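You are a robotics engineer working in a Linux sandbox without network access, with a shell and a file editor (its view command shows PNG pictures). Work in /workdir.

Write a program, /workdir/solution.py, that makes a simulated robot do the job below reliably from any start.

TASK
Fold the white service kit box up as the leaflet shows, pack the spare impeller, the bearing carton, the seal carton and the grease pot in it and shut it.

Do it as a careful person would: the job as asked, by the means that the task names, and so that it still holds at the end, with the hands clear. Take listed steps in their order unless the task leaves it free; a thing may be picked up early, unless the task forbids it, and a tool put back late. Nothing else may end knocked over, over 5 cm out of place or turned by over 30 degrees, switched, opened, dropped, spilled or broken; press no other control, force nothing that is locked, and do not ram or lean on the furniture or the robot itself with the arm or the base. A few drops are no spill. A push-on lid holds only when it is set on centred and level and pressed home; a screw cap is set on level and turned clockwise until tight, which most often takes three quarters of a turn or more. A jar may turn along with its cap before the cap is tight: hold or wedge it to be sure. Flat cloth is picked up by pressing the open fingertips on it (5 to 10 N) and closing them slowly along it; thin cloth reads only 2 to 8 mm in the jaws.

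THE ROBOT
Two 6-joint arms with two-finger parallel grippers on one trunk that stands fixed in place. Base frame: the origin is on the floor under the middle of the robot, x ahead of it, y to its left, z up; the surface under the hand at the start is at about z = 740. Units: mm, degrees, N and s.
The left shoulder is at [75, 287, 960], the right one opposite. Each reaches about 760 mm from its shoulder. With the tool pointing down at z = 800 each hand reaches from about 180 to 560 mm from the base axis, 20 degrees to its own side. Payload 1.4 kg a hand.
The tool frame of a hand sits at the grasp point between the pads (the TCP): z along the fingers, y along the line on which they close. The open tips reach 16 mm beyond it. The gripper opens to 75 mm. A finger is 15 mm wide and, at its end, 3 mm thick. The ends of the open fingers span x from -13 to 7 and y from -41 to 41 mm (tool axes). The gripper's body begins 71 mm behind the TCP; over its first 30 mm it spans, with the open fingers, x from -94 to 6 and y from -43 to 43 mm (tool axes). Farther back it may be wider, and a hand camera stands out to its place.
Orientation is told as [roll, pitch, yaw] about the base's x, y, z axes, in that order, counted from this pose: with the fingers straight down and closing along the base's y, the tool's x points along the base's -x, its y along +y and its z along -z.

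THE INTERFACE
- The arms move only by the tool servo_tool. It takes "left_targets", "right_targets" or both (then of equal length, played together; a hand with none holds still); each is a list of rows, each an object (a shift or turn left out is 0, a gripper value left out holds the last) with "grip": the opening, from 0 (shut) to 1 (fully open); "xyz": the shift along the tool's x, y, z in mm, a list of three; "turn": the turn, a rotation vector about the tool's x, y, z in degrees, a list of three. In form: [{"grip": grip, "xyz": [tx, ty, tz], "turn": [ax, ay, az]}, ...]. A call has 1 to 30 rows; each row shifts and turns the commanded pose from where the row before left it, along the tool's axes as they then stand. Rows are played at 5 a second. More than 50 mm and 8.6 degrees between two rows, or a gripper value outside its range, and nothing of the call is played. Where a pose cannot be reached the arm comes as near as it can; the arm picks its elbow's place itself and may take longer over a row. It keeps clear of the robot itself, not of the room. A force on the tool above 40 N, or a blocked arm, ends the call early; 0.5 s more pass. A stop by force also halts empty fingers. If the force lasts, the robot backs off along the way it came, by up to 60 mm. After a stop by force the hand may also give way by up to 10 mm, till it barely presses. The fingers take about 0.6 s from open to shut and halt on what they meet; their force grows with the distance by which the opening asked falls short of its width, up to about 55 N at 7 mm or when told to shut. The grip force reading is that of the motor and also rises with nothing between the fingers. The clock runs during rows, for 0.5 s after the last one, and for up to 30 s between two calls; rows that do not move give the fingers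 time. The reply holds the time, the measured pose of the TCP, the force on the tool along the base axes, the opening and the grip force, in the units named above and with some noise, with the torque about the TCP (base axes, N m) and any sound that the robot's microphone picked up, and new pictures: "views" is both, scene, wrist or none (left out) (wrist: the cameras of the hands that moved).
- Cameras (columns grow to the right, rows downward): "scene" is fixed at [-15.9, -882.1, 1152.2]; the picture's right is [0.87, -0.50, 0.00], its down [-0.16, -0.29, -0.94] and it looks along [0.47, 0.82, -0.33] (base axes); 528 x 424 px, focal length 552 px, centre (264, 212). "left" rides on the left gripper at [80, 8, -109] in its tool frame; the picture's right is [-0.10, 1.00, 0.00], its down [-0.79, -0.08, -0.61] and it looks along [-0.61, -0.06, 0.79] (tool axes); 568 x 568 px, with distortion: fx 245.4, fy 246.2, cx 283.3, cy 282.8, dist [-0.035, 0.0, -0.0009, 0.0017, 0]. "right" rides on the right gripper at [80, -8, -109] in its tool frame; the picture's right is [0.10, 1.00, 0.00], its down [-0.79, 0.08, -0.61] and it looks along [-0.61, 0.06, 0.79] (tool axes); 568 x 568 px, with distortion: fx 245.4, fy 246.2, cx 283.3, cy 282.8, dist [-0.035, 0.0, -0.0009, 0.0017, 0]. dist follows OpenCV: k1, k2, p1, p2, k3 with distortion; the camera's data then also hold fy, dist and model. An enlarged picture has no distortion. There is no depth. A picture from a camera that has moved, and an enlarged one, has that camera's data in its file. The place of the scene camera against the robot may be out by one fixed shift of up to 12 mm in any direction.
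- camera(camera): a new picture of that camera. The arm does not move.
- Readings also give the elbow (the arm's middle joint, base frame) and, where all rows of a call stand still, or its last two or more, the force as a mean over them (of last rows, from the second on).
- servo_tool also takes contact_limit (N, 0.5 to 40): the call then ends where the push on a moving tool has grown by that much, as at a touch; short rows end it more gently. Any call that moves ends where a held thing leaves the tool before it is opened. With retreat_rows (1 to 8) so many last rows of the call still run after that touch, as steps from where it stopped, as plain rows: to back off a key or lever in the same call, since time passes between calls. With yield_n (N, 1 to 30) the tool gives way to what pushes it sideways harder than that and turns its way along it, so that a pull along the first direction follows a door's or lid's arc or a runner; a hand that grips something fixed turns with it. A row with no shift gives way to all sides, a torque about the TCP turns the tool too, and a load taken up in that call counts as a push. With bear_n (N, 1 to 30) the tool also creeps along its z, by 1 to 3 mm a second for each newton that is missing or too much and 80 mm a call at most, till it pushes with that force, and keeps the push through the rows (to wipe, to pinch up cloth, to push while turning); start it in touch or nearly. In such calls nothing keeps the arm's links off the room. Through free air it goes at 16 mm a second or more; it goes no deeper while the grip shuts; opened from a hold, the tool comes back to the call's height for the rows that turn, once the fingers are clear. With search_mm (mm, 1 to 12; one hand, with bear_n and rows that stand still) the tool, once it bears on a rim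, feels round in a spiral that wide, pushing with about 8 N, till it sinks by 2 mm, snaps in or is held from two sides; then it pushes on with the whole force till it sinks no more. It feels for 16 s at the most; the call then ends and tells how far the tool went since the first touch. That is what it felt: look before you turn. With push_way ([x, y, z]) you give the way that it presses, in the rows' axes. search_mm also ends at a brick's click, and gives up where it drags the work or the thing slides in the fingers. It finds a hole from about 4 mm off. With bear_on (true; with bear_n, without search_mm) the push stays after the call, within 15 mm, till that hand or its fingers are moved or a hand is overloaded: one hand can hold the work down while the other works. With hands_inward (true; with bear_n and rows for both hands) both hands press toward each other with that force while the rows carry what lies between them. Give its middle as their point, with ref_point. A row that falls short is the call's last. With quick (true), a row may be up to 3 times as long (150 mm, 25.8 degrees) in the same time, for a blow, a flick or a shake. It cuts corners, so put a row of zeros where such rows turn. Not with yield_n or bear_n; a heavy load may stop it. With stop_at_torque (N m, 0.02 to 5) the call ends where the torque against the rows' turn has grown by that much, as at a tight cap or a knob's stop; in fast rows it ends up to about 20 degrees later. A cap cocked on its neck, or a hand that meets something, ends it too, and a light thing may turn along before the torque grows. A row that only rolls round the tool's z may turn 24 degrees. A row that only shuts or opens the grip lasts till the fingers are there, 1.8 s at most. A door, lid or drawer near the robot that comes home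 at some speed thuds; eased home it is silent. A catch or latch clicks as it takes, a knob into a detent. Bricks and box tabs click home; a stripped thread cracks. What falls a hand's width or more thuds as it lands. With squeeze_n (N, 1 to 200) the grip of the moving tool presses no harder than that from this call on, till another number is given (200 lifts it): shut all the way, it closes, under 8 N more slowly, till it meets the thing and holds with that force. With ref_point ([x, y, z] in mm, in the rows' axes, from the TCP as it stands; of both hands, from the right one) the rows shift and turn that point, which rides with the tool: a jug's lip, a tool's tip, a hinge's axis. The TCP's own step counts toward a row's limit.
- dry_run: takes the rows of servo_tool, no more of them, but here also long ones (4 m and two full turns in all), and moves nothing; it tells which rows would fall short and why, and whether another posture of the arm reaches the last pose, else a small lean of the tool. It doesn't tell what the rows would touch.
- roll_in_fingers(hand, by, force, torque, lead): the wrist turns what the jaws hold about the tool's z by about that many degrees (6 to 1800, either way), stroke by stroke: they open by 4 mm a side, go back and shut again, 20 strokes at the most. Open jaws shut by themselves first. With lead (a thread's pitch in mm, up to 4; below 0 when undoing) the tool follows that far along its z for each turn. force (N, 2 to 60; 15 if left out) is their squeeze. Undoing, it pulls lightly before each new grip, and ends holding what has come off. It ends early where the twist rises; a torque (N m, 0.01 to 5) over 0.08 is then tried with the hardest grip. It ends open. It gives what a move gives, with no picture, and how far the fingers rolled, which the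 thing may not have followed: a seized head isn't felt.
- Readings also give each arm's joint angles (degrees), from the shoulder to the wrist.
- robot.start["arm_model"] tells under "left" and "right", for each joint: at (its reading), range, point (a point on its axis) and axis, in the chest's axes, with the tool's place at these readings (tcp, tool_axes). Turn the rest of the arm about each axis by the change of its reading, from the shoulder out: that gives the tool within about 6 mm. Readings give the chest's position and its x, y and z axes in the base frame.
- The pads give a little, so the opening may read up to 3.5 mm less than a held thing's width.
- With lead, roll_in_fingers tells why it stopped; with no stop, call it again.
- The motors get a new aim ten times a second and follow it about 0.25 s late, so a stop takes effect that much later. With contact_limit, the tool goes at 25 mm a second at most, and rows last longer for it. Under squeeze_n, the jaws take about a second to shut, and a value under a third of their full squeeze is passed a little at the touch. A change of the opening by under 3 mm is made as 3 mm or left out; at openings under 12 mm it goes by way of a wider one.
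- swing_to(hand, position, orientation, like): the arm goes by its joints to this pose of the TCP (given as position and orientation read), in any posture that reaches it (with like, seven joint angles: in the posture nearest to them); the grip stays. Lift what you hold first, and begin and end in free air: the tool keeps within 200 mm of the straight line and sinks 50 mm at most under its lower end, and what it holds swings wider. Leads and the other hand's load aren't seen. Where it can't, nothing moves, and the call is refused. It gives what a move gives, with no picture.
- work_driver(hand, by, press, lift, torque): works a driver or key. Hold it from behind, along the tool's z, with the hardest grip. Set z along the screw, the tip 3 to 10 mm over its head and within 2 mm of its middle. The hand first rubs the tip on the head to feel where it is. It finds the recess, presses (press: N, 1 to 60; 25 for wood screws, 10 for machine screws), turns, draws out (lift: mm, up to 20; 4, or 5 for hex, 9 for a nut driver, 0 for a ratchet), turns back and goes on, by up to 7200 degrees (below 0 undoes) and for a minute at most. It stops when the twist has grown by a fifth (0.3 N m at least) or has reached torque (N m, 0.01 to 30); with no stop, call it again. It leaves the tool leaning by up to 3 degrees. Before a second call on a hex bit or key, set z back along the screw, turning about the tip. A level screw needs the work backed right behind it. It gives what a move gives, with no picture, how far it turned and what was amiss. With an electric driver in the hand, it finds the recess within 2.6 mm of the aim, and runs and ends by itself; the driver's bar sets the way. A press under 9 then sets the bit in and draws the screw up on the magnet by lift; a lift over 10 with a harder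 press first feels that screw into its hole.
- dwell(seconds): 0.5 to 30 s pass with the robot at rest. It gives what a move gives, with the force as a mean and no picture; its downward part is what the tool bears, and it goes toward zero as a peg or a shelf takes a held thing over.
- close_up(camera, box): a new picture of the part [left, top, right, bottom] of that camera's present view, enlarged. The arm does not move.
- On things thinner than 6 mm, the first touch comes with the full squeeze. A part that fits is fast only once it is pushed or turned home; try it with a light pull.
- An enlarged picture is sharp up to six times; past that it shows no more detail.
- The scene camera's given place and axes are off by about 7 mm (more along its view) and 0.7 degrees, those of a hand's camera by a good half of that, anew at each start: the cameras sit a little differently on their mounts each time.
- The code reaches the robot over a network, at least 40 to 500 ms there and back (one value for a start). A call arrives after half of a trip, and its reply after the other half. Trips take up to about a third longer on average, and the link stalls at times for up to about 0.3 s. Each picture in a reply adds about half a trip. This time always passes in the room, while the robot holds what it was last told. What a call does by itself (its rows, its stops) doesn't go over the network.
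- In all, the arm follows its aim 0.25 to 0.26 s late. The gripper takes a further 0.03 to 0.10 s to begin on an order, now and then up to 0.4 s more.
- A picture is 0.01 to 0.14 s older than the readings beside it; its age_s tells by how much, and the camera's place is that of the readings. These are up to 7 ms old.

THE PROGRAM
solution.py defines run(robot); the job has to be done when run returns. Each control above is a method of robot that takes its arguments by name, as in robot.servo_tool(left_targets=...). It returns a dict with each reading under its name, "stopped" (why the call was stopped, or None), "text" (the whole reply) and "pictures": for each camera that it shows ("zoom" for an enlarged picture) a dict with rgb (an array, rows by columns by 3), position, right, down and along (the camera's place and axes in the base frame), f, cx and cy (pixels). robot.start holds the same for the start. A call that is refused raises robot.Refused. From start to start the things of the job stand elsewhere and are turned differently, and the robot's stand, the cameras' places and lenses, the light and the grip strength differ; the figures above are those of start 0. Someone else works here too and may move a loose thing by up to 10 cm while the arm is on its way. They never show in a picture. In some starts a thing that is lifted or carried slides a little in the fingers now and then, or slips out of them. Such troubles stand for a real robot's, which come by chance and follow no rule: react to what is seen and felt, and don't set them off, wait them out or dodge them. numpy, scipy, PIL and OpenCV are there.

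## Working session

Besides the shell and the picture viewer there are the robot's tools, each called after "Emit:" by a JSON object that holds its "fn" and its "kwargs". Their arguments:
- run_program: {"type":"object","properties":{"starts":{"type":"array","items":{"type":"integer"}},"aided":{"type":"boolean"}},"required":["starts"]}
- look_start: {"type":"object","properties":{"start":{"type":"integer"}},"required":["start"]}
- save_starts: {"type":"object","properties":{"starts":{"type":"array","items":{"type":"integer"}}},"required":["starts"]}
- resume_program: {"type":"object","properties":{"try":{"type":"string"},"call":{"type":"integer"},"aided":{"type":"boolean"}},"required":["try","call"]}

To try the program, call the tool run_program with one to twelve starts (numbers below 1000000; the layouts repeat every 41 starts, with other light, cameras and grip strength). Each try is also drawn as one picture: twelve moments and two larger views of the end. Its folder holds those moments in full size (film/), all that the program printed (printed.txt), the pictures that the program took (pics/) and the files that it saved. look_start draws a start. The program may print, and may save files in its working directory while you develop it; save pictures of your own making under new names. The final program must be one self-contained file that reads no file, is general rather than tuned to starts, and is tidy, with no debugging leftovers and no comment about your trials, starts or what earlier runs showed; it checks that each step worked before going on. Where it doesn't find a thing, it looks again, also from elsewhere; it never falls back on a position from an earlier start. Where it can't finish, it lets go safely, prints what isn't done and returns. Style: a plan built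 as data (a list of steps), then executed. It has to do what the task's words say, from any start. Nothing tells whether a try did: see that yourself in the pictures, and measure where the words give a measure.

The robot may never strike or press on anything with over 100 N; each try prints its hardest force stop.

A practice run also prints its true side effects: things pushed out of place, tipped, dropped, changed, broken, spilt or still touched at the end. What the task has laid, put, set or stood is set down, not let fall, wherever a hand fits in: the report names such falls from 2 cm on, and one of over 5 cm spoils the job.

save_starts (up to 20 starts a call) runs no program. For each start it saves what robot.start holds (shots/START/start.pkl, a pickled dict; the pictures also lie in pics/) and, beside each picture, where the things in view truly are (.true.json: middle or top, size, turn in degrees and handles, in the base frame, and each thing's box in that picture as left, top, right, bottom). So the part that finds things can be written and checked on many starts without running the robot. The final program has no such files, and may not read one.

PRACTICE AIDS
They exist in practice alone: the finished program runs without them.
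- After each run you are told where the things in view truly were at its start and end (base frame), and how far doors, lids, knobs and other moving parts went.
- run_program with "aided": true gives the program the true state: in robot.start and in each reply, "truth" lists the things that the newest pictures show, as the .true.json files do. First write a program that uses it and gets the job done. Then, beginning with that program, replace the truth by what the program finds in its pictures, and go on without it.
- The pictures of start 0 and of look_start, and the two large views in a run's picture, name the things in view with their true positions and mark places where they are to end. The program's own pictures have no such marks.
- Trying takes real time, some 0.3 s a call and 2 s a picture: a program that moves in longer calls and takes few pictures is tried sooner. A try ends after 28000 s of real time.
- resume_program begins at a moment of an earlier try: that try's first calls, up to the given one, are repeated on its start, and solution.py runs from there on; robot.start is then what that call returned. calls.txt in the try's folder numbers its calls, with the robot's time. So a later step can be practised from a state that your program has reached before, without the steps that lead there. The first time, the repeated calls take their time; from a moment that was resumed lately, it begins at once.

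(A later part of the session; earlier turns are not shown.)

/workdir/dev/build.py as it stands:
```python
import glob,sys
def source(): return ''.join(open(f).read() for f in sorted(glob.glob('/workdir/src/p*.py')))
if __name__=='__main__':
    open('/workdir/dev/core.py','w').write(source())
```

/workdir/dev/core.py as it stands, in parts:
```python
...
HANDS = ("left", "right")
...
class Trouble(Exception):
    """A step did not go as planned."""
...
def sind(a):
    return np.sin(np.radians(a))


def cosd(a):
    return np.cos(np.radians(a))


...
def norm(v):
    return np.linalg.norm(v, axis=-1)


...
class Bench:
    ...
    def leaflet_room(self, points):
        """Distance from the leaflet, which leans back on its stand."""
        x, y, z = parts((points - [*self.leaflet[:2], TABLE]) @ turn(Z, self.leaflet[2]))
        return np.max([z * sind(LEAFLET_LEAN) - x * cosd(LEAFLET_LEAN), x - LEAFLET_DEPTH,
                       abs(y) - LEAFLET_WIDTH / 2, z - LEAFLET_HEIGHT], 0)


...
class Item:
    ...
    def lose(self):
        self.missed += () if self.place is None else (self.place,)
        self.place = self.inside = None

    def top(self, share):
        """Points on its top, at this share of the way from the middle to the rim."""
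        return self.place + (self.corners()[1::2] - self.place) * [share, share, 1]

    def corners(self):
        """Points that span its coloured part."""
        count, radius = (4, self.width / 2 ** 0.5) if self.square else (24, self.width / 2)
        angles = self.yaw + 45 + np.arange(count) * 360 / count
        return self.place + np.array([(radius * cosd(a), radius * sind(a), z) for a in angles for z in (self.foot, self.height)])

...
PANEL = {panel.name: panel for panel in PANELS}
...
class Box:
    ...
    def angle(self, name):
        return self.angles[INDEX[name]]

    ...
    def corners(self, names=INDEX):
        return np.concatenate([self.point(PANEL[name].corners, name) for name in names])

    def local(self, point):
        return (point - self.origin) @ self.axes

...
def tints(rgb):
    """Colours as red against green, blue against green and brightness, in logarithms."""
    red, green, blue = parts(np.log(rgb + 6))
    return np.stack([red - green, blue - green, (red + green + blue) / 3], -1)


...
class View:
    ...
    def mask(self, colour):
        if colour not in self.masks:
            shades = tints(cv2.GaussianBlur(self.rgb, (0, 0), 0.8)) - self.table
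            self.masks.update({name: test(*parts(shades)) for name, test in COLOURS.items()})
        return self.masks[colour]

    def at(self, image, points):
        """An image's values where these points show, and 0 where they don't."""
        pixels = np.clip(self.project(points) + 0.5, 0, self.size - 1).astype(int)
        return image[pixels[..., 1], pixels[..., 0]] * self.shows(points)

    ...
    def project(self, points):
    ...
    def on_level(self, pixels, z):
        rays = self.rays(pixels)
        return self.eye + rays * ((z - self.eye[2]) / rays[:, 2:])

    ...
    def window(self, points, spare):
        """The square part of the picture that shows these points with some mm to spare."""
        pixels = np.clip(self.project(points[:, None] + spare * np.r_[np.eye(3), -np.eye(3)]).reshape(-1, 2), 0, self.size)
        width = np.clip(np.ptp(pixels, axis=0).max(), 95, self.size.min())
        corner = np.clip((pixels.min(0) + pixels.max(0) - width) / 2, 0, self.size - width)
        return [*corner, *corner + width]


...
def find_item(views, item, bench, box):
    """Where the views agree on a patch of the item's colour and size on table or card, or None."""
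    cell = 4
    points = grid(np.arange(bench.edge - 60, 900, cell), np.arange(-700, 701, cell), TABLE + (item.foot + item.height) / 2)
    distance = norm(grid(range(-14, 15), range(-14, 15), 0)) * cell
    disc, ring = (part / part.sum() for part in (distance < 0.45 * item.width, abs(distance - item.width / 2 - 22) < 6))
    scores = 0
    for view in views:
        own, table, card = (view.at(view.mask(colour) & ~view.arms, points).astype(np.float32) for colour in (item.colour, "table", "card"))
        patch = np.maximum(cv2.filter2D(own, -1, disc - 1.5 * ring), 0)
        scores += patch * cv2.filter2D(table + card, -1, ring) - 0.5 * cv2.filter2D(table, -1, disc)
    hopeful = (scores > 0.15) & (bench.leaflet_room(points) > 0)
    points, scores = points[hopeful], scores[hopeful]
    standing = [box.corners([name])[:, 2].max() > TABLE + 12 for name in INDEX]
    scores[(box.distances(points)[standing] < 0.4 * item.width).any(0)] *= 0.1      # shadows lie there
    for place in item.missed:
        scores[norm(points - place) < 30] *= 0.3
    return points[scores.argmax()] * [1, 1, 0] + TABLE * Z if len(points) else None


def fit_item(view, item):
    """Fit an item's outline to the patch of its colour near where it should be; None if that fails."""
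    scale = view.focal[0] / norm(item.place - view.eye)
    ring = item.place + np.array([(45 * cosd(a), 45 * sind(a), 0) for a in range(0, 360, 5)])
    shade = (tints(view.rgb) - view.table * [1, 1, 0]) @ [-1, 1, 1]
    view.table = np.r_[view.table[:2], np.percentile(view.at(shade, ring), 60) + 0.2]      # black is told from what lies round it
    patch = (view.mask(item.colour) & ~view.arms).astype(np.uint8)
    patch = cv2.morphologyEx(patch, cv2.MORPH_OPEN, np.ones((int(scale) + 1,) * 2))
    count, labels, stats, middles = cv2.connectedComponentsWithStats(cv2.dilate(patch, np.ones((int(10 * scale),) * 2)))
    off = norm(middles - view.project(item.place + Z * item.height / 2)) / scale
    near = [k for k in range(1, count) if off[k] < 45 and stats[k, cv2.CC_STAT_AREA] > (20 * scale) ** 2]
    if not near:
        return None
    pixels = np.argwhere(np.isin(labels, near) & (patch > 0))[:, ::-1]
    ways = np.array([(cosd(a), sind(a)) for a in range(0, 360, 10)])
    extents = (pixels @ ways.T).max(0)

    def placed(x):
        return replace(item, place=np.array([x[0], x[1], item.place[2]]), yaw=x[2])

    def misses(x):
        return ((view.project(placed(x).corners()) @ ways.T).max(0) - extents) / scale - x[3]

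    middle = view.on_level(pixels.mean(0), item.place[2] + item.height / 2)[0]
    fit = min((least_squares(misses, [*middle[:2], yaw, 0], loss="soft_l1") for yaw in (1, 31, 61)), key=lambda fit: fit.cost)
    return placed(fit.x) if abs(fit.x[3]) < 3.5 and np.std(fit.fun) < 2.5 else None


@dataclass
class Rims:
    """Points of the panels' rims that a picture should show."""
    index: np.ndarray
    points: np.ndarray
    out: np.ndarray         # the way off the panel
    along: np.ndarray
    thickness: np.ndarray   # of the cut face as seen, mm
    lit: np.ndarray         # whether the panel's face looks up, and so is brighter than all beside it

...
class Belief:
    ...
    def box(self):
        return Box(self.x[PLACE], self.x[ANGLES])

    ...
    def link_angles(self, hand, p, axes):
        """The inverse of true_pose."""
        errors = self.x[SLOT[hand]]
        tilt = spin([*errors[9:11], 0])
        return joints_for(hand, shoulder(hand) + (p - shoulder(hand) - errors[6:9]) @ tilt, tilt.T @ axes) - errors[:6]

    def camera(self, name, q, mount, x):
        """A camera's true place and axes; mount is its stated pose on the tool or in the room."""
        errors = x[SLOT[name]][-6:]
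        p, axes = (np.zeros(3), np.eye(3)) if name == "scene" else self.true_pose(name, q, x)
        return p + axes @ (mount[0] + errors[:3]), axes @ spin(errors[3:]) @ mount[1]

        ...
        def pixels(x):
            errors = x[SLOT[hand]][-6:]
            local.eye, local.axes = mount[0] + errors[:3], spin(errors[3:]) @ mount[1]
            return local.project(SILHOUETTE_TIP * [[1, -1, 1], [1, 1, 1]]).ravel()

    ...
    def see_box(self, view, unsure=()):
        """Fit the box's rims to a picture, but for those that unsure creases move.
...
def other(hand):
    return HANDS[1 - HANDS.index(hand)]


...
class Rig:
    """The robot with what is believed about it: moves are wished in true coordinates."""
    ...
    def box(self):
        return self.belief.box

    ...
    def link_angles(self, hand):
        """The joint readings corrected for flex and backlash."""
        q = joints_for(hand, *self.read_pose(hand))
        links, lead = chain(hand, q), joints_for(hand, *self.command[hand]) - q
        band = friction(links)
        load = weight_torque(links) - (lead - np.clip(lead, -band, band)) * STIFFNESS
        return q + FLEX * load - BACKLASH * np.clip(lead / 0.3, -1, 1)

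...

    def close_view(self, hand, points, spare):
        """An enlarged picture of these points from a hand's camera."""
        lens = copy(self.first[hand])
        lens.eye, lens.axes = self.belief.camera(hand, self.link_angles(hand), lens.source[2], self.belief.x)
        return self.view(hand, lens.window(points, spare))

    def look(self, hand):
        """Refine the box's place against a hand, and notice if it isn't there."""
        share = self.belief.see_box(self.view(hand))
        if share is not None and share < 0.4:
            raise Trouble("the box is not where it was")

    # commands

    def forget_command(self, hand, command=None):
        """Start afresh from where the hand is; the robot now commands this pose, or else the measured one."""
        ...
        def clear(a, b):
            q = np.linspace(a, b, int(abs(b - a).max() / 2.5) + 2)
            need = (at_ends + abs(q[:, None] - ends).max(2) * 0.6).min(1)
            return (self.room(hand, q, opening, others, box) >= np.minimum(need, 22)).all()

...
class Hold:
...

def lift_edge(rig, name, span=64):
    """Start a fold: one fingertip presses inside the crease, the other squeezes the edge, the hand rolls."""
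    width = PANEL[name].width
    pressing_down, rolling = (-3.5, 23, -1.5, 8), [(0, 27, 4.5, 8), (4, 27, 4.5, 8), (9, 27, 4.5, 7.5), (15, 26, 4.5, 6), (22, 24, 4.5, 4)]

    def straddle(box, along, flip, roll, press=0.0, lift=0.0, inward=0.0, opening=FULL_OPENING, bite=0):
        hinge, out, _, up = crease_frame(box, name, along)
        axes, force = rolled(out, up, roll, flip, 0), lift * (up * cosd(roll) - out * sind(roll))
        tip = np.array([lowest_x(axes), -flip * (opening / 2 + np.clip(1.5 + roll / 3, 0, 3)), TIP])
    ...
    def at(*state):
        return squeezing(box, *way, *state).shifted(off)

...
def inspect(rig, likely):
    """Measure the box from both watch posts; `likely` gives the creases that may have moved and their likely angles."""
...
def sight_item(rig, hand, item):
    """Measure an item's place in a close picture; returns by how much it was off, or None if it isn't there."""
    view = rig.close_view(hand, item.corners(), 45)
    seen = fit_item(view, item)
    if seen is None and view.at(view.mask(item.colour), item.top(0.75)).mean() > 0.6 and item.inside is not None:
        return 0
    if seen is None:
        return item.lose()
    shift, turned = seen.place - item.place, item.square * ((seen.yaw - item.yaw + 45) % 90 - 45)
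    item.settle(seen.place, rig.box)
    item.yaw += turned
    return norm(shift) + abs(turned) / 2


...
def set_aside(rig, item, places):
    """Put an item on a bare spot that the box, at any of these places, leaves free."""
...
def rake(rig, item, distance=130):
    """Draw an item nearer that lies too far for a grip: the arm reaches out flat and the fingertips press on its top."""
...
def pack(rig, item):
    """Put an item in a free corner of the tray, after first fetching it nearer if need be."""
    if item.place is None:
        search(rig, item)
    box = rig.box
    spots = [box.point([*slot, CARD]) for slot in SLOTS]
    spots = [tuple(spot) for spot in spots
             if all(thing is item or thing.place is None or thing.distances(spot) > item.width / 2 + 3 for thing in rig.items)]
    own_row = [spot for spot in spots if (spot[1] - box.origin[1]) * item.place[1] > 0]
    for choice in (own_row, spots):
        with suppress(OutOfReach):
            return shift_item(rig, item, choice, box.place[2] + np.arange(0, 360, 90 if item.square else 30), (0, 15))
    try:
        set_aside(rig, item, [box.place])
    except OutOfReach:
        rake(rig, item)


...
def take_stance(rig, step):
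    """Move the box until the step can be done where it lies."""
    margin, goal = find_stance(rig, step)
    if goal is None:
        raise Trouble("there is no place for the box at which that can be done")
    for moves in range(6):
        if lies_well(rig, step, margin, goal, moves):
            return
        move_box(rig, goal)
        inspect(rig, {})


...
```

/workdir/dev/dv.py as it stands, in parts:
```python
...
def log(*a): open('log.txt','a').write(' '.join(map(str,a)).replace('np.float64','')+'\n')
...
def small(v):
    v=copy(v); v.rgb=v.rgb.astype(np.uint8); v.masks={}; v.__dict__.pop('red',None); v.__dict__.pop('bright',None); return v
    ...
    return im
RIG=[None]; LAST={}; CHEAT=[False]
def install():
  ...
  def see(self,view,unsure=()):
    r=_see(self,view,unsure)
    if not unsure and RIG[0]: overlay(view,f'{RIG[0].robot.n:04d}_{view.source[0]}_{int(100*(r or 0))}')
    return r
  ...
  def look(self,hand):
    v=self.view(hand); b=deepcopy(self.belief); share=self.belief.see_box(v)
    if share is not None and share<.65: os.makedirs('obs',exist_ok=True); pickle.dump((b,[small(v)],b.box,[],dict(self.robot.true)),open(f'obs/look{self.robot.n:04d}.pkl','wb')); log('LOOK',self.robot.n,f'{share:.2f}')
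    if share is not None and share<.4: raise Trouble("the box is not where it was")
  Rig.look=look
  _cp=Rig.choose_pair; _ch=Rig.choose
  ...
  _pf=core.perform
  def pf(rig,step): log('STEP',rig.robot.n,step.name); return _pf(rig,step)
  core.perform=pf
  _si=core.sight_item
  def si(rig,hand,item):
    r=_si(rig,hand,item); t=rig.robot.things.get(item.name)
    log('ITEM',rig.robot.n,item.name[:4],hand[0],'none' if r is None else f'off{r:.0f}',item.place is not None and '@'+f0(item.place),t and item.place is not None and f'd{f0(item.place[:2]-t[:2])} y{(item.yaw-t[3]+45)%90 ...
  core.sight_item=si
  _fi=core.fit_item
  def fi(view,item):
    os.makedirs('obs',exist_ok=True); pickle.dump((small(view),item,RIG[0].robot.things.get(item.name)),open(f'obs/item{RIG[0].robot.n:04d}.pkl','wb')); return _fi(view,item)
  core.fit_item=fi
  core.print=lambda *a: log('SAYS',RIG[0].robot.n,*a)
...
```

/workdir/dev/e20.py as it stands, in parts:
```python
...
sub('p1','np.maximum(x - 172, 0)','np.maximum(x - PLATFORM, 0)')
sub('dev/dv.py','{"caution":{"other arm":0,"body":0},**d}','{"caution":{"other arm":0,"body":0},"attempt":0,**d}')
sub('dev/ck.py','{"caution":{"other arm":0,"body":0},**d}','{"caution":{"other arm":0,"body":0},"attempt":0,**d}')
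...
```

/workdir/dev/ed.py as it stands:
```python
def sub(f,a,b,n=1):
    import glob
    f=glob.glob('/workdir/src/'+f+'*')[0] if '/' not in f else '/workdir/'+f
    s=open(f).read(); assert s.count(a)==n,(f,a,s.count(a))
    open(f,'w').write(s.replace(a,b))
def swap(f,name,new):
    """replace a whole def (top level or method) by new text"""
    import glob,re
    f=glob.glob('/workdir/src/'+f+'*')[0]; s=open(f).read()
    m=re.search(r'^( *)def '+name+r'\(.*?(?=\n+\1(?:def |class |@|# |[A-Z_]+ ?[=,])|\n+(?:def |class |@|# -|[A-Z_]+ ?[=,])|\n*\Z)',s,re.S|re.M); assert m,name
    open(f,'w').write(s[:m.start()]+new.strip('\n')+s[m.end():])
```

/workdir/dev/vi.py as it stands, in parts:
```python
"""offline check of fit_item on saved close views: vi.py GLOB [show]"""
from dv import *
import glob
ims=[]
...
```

View /workdir/view/b.png

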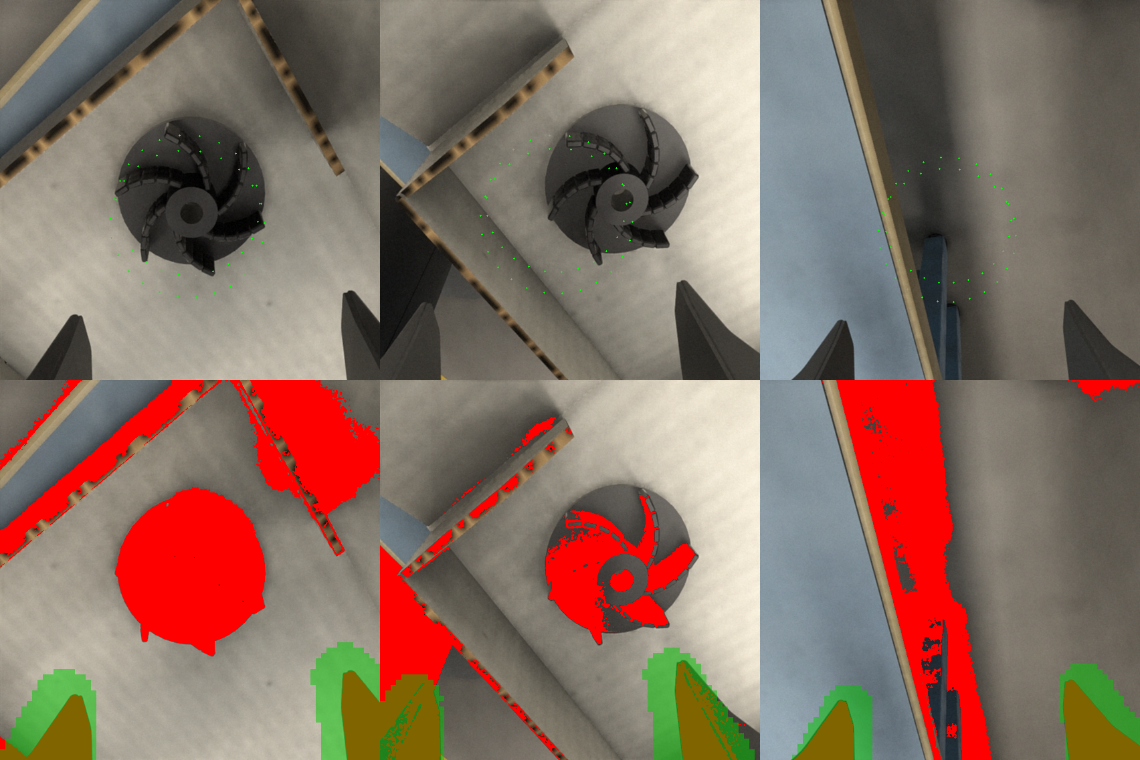

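```bash
cd /workdir/dev; cat > e27.py <<'EOF'
from ed import *
swap('p2','fit_item','''
def fit_item(view, item):
    """Fit an item's outline to a patch of its colour near where it should be; None if that fails."""
    view, scale = copy(view), view.focal[0] / norm(item.place - view.eye)
    ring = item.place + np.array([(45 * cosd(a), 45 * sind(a), 0) for a in range(0, 360, 5)])
    shade = (tints(view.rgb) - view.table * [1, 1, 0]) @ [-1, 1, 1]
    around = np.percentile(view.at(shade, ring), 60)
    for lighter in (0.2, -0.05, 0.45, 0.7) if item.colour == "black" else (0.2,):       # black is told from what lies round it
        view.table, view.masks = np.r_[view.table[:2], around + lighter], {}
        patch = (view.mask(item.colour) & ~view.arms).astype(np.uint8)
        patch = cv2.morphologyEx(patch, cv2.MORPH_OPEN, np.ones((int(scale) + 1,) * 2))
        for gap in (10, 2):
            count, labels, stats, middles = cv2.connectedComponentsWithStats(cv2.dilate(patch, np.ones((int(gap * scale),) * 2)))
            off = norm(middles - view.project(item.place + Z * item.height / 2)) / scale
            near = [k for k in range(1, count) if off[k] < 45 and stats[k, cv2.CC_STAT_AREA] > ((10 + gap) * scale) ** 2]
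            for group in [near] * (len(near) > 1) + near:
                seen = fit_outline(view, item, np.argwhere(np.isin(labels, group) & (patch > 0))[:, ::-1])
                if seen is not None:
                    return seen
    return None


def fit_outline(view, item, pixels):
    """The item as it has to lie for its outline to wrap these pixels, or None if it can't."""
    scale, ways = view.focal[0] / norm(item.place - view.eye), np.array([(cosd(a), sind(a)) for a in range(0, 360, 10)])
    extents = (pixels @ ways.T).max(0)

    def placed(x):
        return replace(item, place=np.array([x[0], x[1], item.place[2]]), yaw=x[2])

    def misses(x):
        return ((view.project(placed(x).corners()) @ ways.T).max(0) - extents) / scale - x[3]

    middle = view.on_level(pixels.mean(0), item.place[2] + item.height / 2)[0]
    fit = min((least_squares(misses, [*middle[:2], yaw, 0], loss="soft_l1") for yaw in (1, 31, 61)), key=lambda fit: fit.cost)
    return placed(fit.x) if abs(fit.x[3]) < 3.5 and np.std(fit.fun) < 2.5 else None
''')
sub('p2','''    hopeful = (scores > 0.15) & (bench.leaflet_room(points) > 0)
''','''    borne = (points[..., 0] > bench.edge) | (abs(box.local(points)[..., :2]) < PANEL["base"].outline.max(0)).all(-1)
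    hopeful = (scores > 0.15) & borne & (bench.leaflet_room(points) > 0)
''')
sub('p5','''    if seen is None and view.at(view.mask(item.colour), item.top(0.75)).mean() > 0.6 and item.inside is not None:
''','''    if seen is None and item.inside is not None and view.at(view.mask("card") & ~view.mask(item.colour), item.top(0.5)).mean() < 0.5:
''')
sub('p5','''    try:
        set_aside(rig, item, [box.place])
    except OutOfReach:
        rake(rig, item)''','''    for fetch in (partial(set_aside, places=[box.place]), rake):
        with suppress(OutOfReach):
            return fetch(rig, item)
    item.lose()
    raise Trouble(f"the {item.name} is out of reach")''')
# second opinions
swap('p3','close_view','''
    def close_view(self, camera, points, spare):
        """An enlarged picture of these points."""
        lens = copy(self.first[camera])
        lens.eye, lens.axes = self.belief.camera(camera, self.link_angles(camera) if camera in HANDS else None, lens.source[2], self.belief.x)
        return self.view(camera, lens.window(points, spare))
''')
swap('p3','look','''
    def look(self, hand):
        """Refine the box's place against a hand; if it isn't made out from there, another camera has to show it in its place."""
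        share = self.belief.see_box(self.view(hand))
        if share is not None and share < 0.4:
            views = (self.close_view(camera, self.box.corners(), 20) for camera in (other(hand), "scene"))
            if not any((self.belief.see_box(view) or 0) > 0.45 for view in views):
                raise Trouble("the box is not where it was")
''')
sub('p6','''        inspect(rig, {})''','''        inspect(rig, dict.fromkeys(("back wall", "lid") if rig.box.angle("back wall") > 10 else ()))''')
sub('dev/dv.py','''    v=self.view(hand); b=deepcopy(self.belief); share=self.belief.see_box(v)
    if share is not None and share<.65: os.makedirs('obs',exist_ok=True); pickle.dump((b,[small(v)],b.box,[],dict(self.robot.true)),open(f'obs/look{self.robot.n:04d}.pkl','wb')); log('LOOK',self.robot.n,f'{share:.2f}')
    if share is not None and share<.4: raise Trouble("the box is not where it was")
  Rig.look=look''','''    SEEN.clear()
    try: _look(self,hand)
    finally:
      if (SEEN[0][2] or 1)<.5:
        log('LOOK',self.robot.n,*[f'{s or 0:.2f}' for _,_,s in SEEN]); os.makedirs('obs',exist_ok=True)
        for k,(b,v,s) in enumerate(SEEN): pickle.dump((b,[small(v)],b.box,[],dict(self.robot.true)),open(f'obs/look{k}_{self.robot.n:04d}.pkl','wb'))
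  _look=Rig.look; Rig.look=look''')
sub('dev/dv.py','''    r=_see(self,view,unsure)
''','''    b=deepcopy(self); r=_see(self,view,unsure); SEEN[:]=SEEN[-3:]+[(b,view,r)]
''')
sub('dev/dv.py','RIG=[None];','RIG=[None]; SEEN=[];')
EOF
cd ..; export OMP_NUM_THREADS=1; python3 dev/vi.py '0[78][019]_*/obs/item*.pkl' '[:0]' all > /tmp/i0.txt; cd dev; PYTHONPATH=. python3 e27.py; cd ..; python3 dev/build.py; python3 dev/vi.py '0[78][019]_*/obs/item*.pkl' '[:0]' all > /tmp/i1.txt; wc -l /tmp/i0.txt; diff /tmp/i0.txt /tmp/i1.txt | grep '^[<>]' | tr '\n' ';'; echo; grep none /tmp/i1.txt | tr '\n' ';'
```

```text
379 /tmp/i0.txt
< start23 0604 impe none;> start23 0604 impe d7,-0;< start30 0596 impe none;< start30 0605 impe none;> start30 0596 impe d-12,1;> start30 0605 impe d-12,-1;
start27 0054 grea none;start35 0055 seal none;start1 0779 bear none;start12 0616 seal none;start20 0588 impe none;start27 0667 grea none;start30 0612 impe none;start35 0451 seal none;Traceback (most recent call last):
  File "/workdir/dev/vi.py", line 15, in <module>
    ims=eval('ims['+sys.argv[2]+']'); ims+=[ims[0]*0]*(-len(ims)%3)
  File "<string>", line 1
    ims[[:0]]
         ^
SyntaxError: invalid syntax
Traceback (most recent call last):
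  File "/workdir/dev/vi.py", line 15, in <module>
    ims=eval('ims['+sys.argv[2]+']'); ims+=[ims[0]*0]*(-len(ims)%3)
  File "<string>", line 1
    ims[[:0]]
         ^
SyntaxError: invalid syntax
```

```bash
cd /workdir; dev/lifts 081 | grep -E "^(1|19|32|12|4) " | cut -c1-150; grep -m3 choose runs/081_start1/log.txt | tail -1; grep -E "choose" runs/081_start32/log.txt | sed -n '1,8p' | tr '\n' ' '; echo; dev/seg 081_start1 209 251 150 | grep -v "tr " | cut -c1-120 | head -30
```

```text
1  3,26w64/1 6,27w64/3 8,25w61/4 8,25w60/7 9,14w51/3 8,14w39/4 8,15w37/11 7,15w37/10 8,21w34/0 -> -0
1  2,24w64/1 6,24w65/2 8,22w57/4 8,24w56/9 10,20w52/9 7,14w47/9 8,16w46/10 6,14w43/9 9,18w43/14=5 -> 0
1  4,24w64/1 7,22w64/1 8,24w63/11 9,24w63/10 9,19w62/8 10,22w62/7=5 10,23w62/11=11 8,24w61/8=18 5,22w60/8=27 -> 6
1  4,23w64/2 6,24w64/2 9,25w63/8 9,23w63/7 9,18w61/8 9,20w60/15=10 10,26w60/12=16 8,23w60/10=24 7,21w59/13=32 -> 11
12  11,28w63/0 11,25w63/0 8,25w63/6 7,25w63/11 6,22w63/10=3 8,21w63/9=8 8,23w62/10=14 8,22w62/10=22 5,19w61/8=31 -> 10
19  12,26w64/0 9,25w64/0 8,24w64/6 7,25w64/11 7,23w64/10=4 8,22w63/9=10 7,23w63/8=12 4,19w38/0=1 7,20w34/0 -> 1
19  11,27w64/0 8,27w64/0 10,23w63/6 8,23w63/11 6,23w63/10=6 8,22w63/9=10 9,23w63/10=13 6,21w62/11=21 6,20w61/10=30 -> 9
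32  4,18w64/0 4,20w64/1 9,23w60/16 8,23w60/10 9,19w58/9 10,18w56/9=2 10,20w56/9=7 10,24w56/8=14 7,23w55/9=22 -> 5
32  4,15w64/1 5,21w64/1 8,20w63/9 8,20w62/13 7,16w56/13 7,11w46/9 6,9w37/1 8,10w37/1=2 7,12w35/1=0 -> 4
32  4,16w64/1 4,19w64/1 8,20w62/7 8,20w62/7 7,11w54/6 2,2w37/0=6 2,2w37/0 2,1w35/0=4 5,8w35/2 -> 4
32  4,16w64/0 5,18w64/2 8,20w62/5 9,20w60/9 7,14w54/5 3,4w40/1=6 2,1w36/0 2,0w36/0=4 4,8w36/1 -> 4
32  4,14w64/1 4,18w64/1 9,20w62/4 8,17w60/10 6,15w50/6=6 5,6w36/2 2,0w36/0 2,3w36/0=4 4,10w36/0=1 -> 5
32  4,16w64/0 5,21w64/2 8,23w62/4 -> 6
32  4,17w64/1 7,22w64/1 9,23w62/5 7,22w62/10 10,22w62/9=9 10,23w62/9=13 9,25w62/9=20 9,24w61/8=27 6,21w60/9=36 -> 14
4  11,25w63/0 8,25w63/0 7,23w62/11 9,23w62/11 7,24w62/11=4 8,23w62/9=9 8,22w60/16=15 8,23w60/13=22 6,19w59/8=31 -> 11
  choose ('right', ((-49.7), -1))
  choose ('right', ((-49.7), -1))   choose ('right', ((-49.7), -1))   choose ('right', ((-49.7), -1))   choose ('right', ((-49.7), -1))   choose ('right', ((-49.7), -1))   choose ('right', ((-49.7), -1))   choose ('right', ((-49.7), -1))   choose ('right', (-96.5, -30, 1, 0)) 
SEEN 209 t469 s0.95 RS=11 @411,-61,-166 d-16,-2,-0
STEP 209 fold the right side up
  pair ('left', ((50, -120), 90, 0.1, -0.4), ((50, 160), 180, -0.2, 0))
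216dr l@45,-81,2 e1,-1,-1 F-1,7,-14 w0/35 r@78,200,-0 e-3,3,-3 F5,3,-11 w0/34 box415,-107,742,-173,0
217dr l@41,-74,67 e-4,7,5 r2,1,0 F-1,0,2 w0/36 r@72,202,60 e-6,2,-0 F0,1,1 w0/35
SEEN 221 t507 s0.99 @415,-107,-173 d-16,-2,0
  pair ('right', ((-49.7), -1, 25, (-8.9), 0), (((46.5), (-59.9)), 135, -0.2, -0.4))
225la l@46,-61,12 e-1,-1,-1 F0,0,1 w0/40
226la l@46,-62,2 e-1,-2,-1 F0,1,-4 w0/40
227la l@48,-62,2 e2,0,0 F0,-2,-23 w0/40
229fo r@165,51,4 e7,1,-3 F1,-1,-1 w0/35
230fo r@164,50,-0 e15,1,0 r-1,-4,-1 F-8,-8,-14 w0/35
246fo r@110,54,73 e-4,4,-3 r2,1,1 F-1,0,1 w0/35
247__ l@32,-73,76 e-3,4,-2 F0,0,1 w0/40
SEEN 251 t571 s1.00 RBE=1 RFE=0 RS=12 @420,-102,-170 d-16,-2,0
  pair ('left', ((-50, -120), 90, -0.2, -0.4), ((50, 160), 180, -0.2, 0))
```

```bash
cd /workdir; grep -E "^(13[0-9]|14[0-9]|25[2-9]|26[0-1]) lift_edge|^ODD 261" runs/081_start32/log.txt | sed 's/lift_edge //' | cut -c1-150; grep -E "^SEEN (1[2-9][0-9]|2[0-9][0-9]) " runs/081_start32/log.txt | cut -c1-70 | head -8; grep -E "^(9[0-9]|10[0-3]) lift_edge" runs/081_start1/log.txt | sed 's/lift_edge //' | cut -c1-150
```

```text
147 r@-87,-49,12 e-6,0,-1 r0,2,-0 F0,1,-0 w75/0
148 r@-86,-51,2 e-6,-1,-1 r0,1,-0 F2,3,-11 w75/0
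253 r@-87,-50,13 e-7,-1,0 r0,1,-0 F0,1,-1 w75/0
254 r@-87,-51,2 e-7,-1,-1 r0,1,-0 F0,1,-5 w75/0
257 r@-74,-52,2 e0,0,-3 r0,1,-1 F4,-4,-16 w64/0
258 r@-75,-52,2 e0,0,-3 r0,1,-1 F5,-2,-21 w64/2
259 r@-77,-51,1 e-2,0,-4 r0,1,-1 F8,0,-23 w62/4
260 r@-77,-51,1 e-2,1,-3 r0,1,-0 F9,0,-21 w61/13
ODD 261 stopped in row 4 (right hand): the force on the tool passed its limit at 40 N (the readings are from after the stop); the commanded pose is no
261 r@-102,-53,0 e0,0,0 r0,0,0 F0,1,-4 w59/4 box393,-167,741,15,0
SEEN 144 t324 s0.94 @367,-176,8 d-16,1,1
SEEN 169 t367 s0.97 LS=4 @438,-177,6 d-16,1,1
SEEN 181 t400 s0.94 @367,-179,9 d-16,2,0
SEEN 206 t443 s0.97 LS=4 @430,-183,5 d-16,3,1
SEEN 218 t475 s0.94 @368,-179,9 d-16,2,0
SEEN 238 t518 s0.98 LS=5 @386,-199,1 d-16,1,1
SEEN 250 t552 s0.92 @382,-172,13 d-16,1,1
SEEN 270 t587 s0.96 LS=6 @399,-163,16 d-15,1,-0
90 r@83,50,1 e2,-1,-1 r0,-1,0 F-3,3,-26 w64/1
91 r@85,51,1 e3,1,-1 r0,-1,0 F-6,-1,-27 w64/3
92 r@86,52,1 e5,2,-1 r0,-2,0 F-8,1,-25 w61/4
93 r@87,52,1 e5,2,-1 r0,-2,0 F-8,0,-25 w60/7
94 r@65,50,1 e-17,-1,-1 r0,3,0 F-9,-1,-14 w51/3 box413,-62,741,-169,0
95 r@42,47,2 e-40,-3,-0 r0,8,-1 F-8,-1,-14 w39/4 box439,-57,741,-169,0
96 r@21,46,1 e-61,-4,-0 r0,12,-1 F-8,1,-15 w37/11 box460,-51,741,-169,0
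97 r@-4,44,1 e-86,-6,-1 r0,17,-2 F-7,-1,-15 w37/10 box484,-44,741,-169,0
98 r@-5,44,-1 e-87,-6,-3 r-1,18,-2 F-8,-1,-21 w34/0
99 r@80,52,41 e-2,2,-0 r0,0,-1 F2,0,1 w75/0 box458,-54,742,-169,0
100 r@70,47,80 e-11,-4,3 r0,2,-1 F0,0,0 w75/0
```

```bash
cd /workdir; ls; ls dev src; wc -l src/*.py; cat solution.py; cat dev/build.py
```

```text
dev
geo.py
pics
runs
shots
solution.py
src
start0
view
dev:
__pycache__
ba.pkl
ba.py
bench0.pkl
bench1.pkl
blk.py
build.py
c1.py
c2.py
c3.py
cal.py
cal2.pkl
cal2.py
cal3.py
cal4.py
cal5.py
cal6.py
ck
ck.py
col.py
col2.pkl
col2.py
col3.py
col4.pkl
col4.py
col5.py
col6.py
core.py
dv.py
dv_old.py
e1.py
e10.py
e11.py
e12.py
e13.py
e14.py
e15.py
e2.py
e20.py
e21.py
e22.py
e23.py
e24.py
e25.py
e26.py
e27.py
e3.py
e4.py
e5.py
e6.py
e7.py
e8.py
e9.py
ed.py
ex.py
fake.py
kin.py
lay.py
lg
lib.py
lifts
lp
ls
mont.py
off.py
off2.py
old_crimp.py
old_p4.py
old_raise_back.py
old_sweep.py
plot.py
pp.py
raw.py
s1.py
s2.py
s3.py
sc1.py
sc2.py
seg
sm
src_ctx10a
src_ctx11a
src_ctx5
src_ctx7a
src_ctx8a
src_ctx9a
t1.py
t10.py
t11.py
t12.py
t13.py
t14.py
t15.py
t16.py
t17.py
t18.py
t19.py
t2.py
t20.py
t21.py
t3.py
t4.py
t5.py
t6.py
t7.py
t8.py
t9.py
tr
u1.py
u2.py
u3.py
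u4.py
u5.py
u6.py
u7.py
u8.py
u9.py
vb.py
vi.py
vl.py
vr.py
vs.py
vt.py

src:
p1_geometry.py
p2_sight.py
p3_motion.py
p4_folding.py
p5_packing.py
p6_plan.py
   417 src/p1_geometry.py
   494 src/p2_sight.py
   461 src/p3_motion.py
   520 src/p4_folding.py
   302 src/p5_packing.py
   224 src/p6_plan.py
  2418 total
import sys; sys.path.insert(0,'/workdir/dev')
from dv import *
def run(robot):
    carry_on(begin(robot))
import glob,sys
def source(): return ''.join(open(f).read() for f in sorted(glob.glob('/workdir/src/p*.py')))
if __name__=='__main__':
    open('/workdir/dev/core.py','w').write(source())
```

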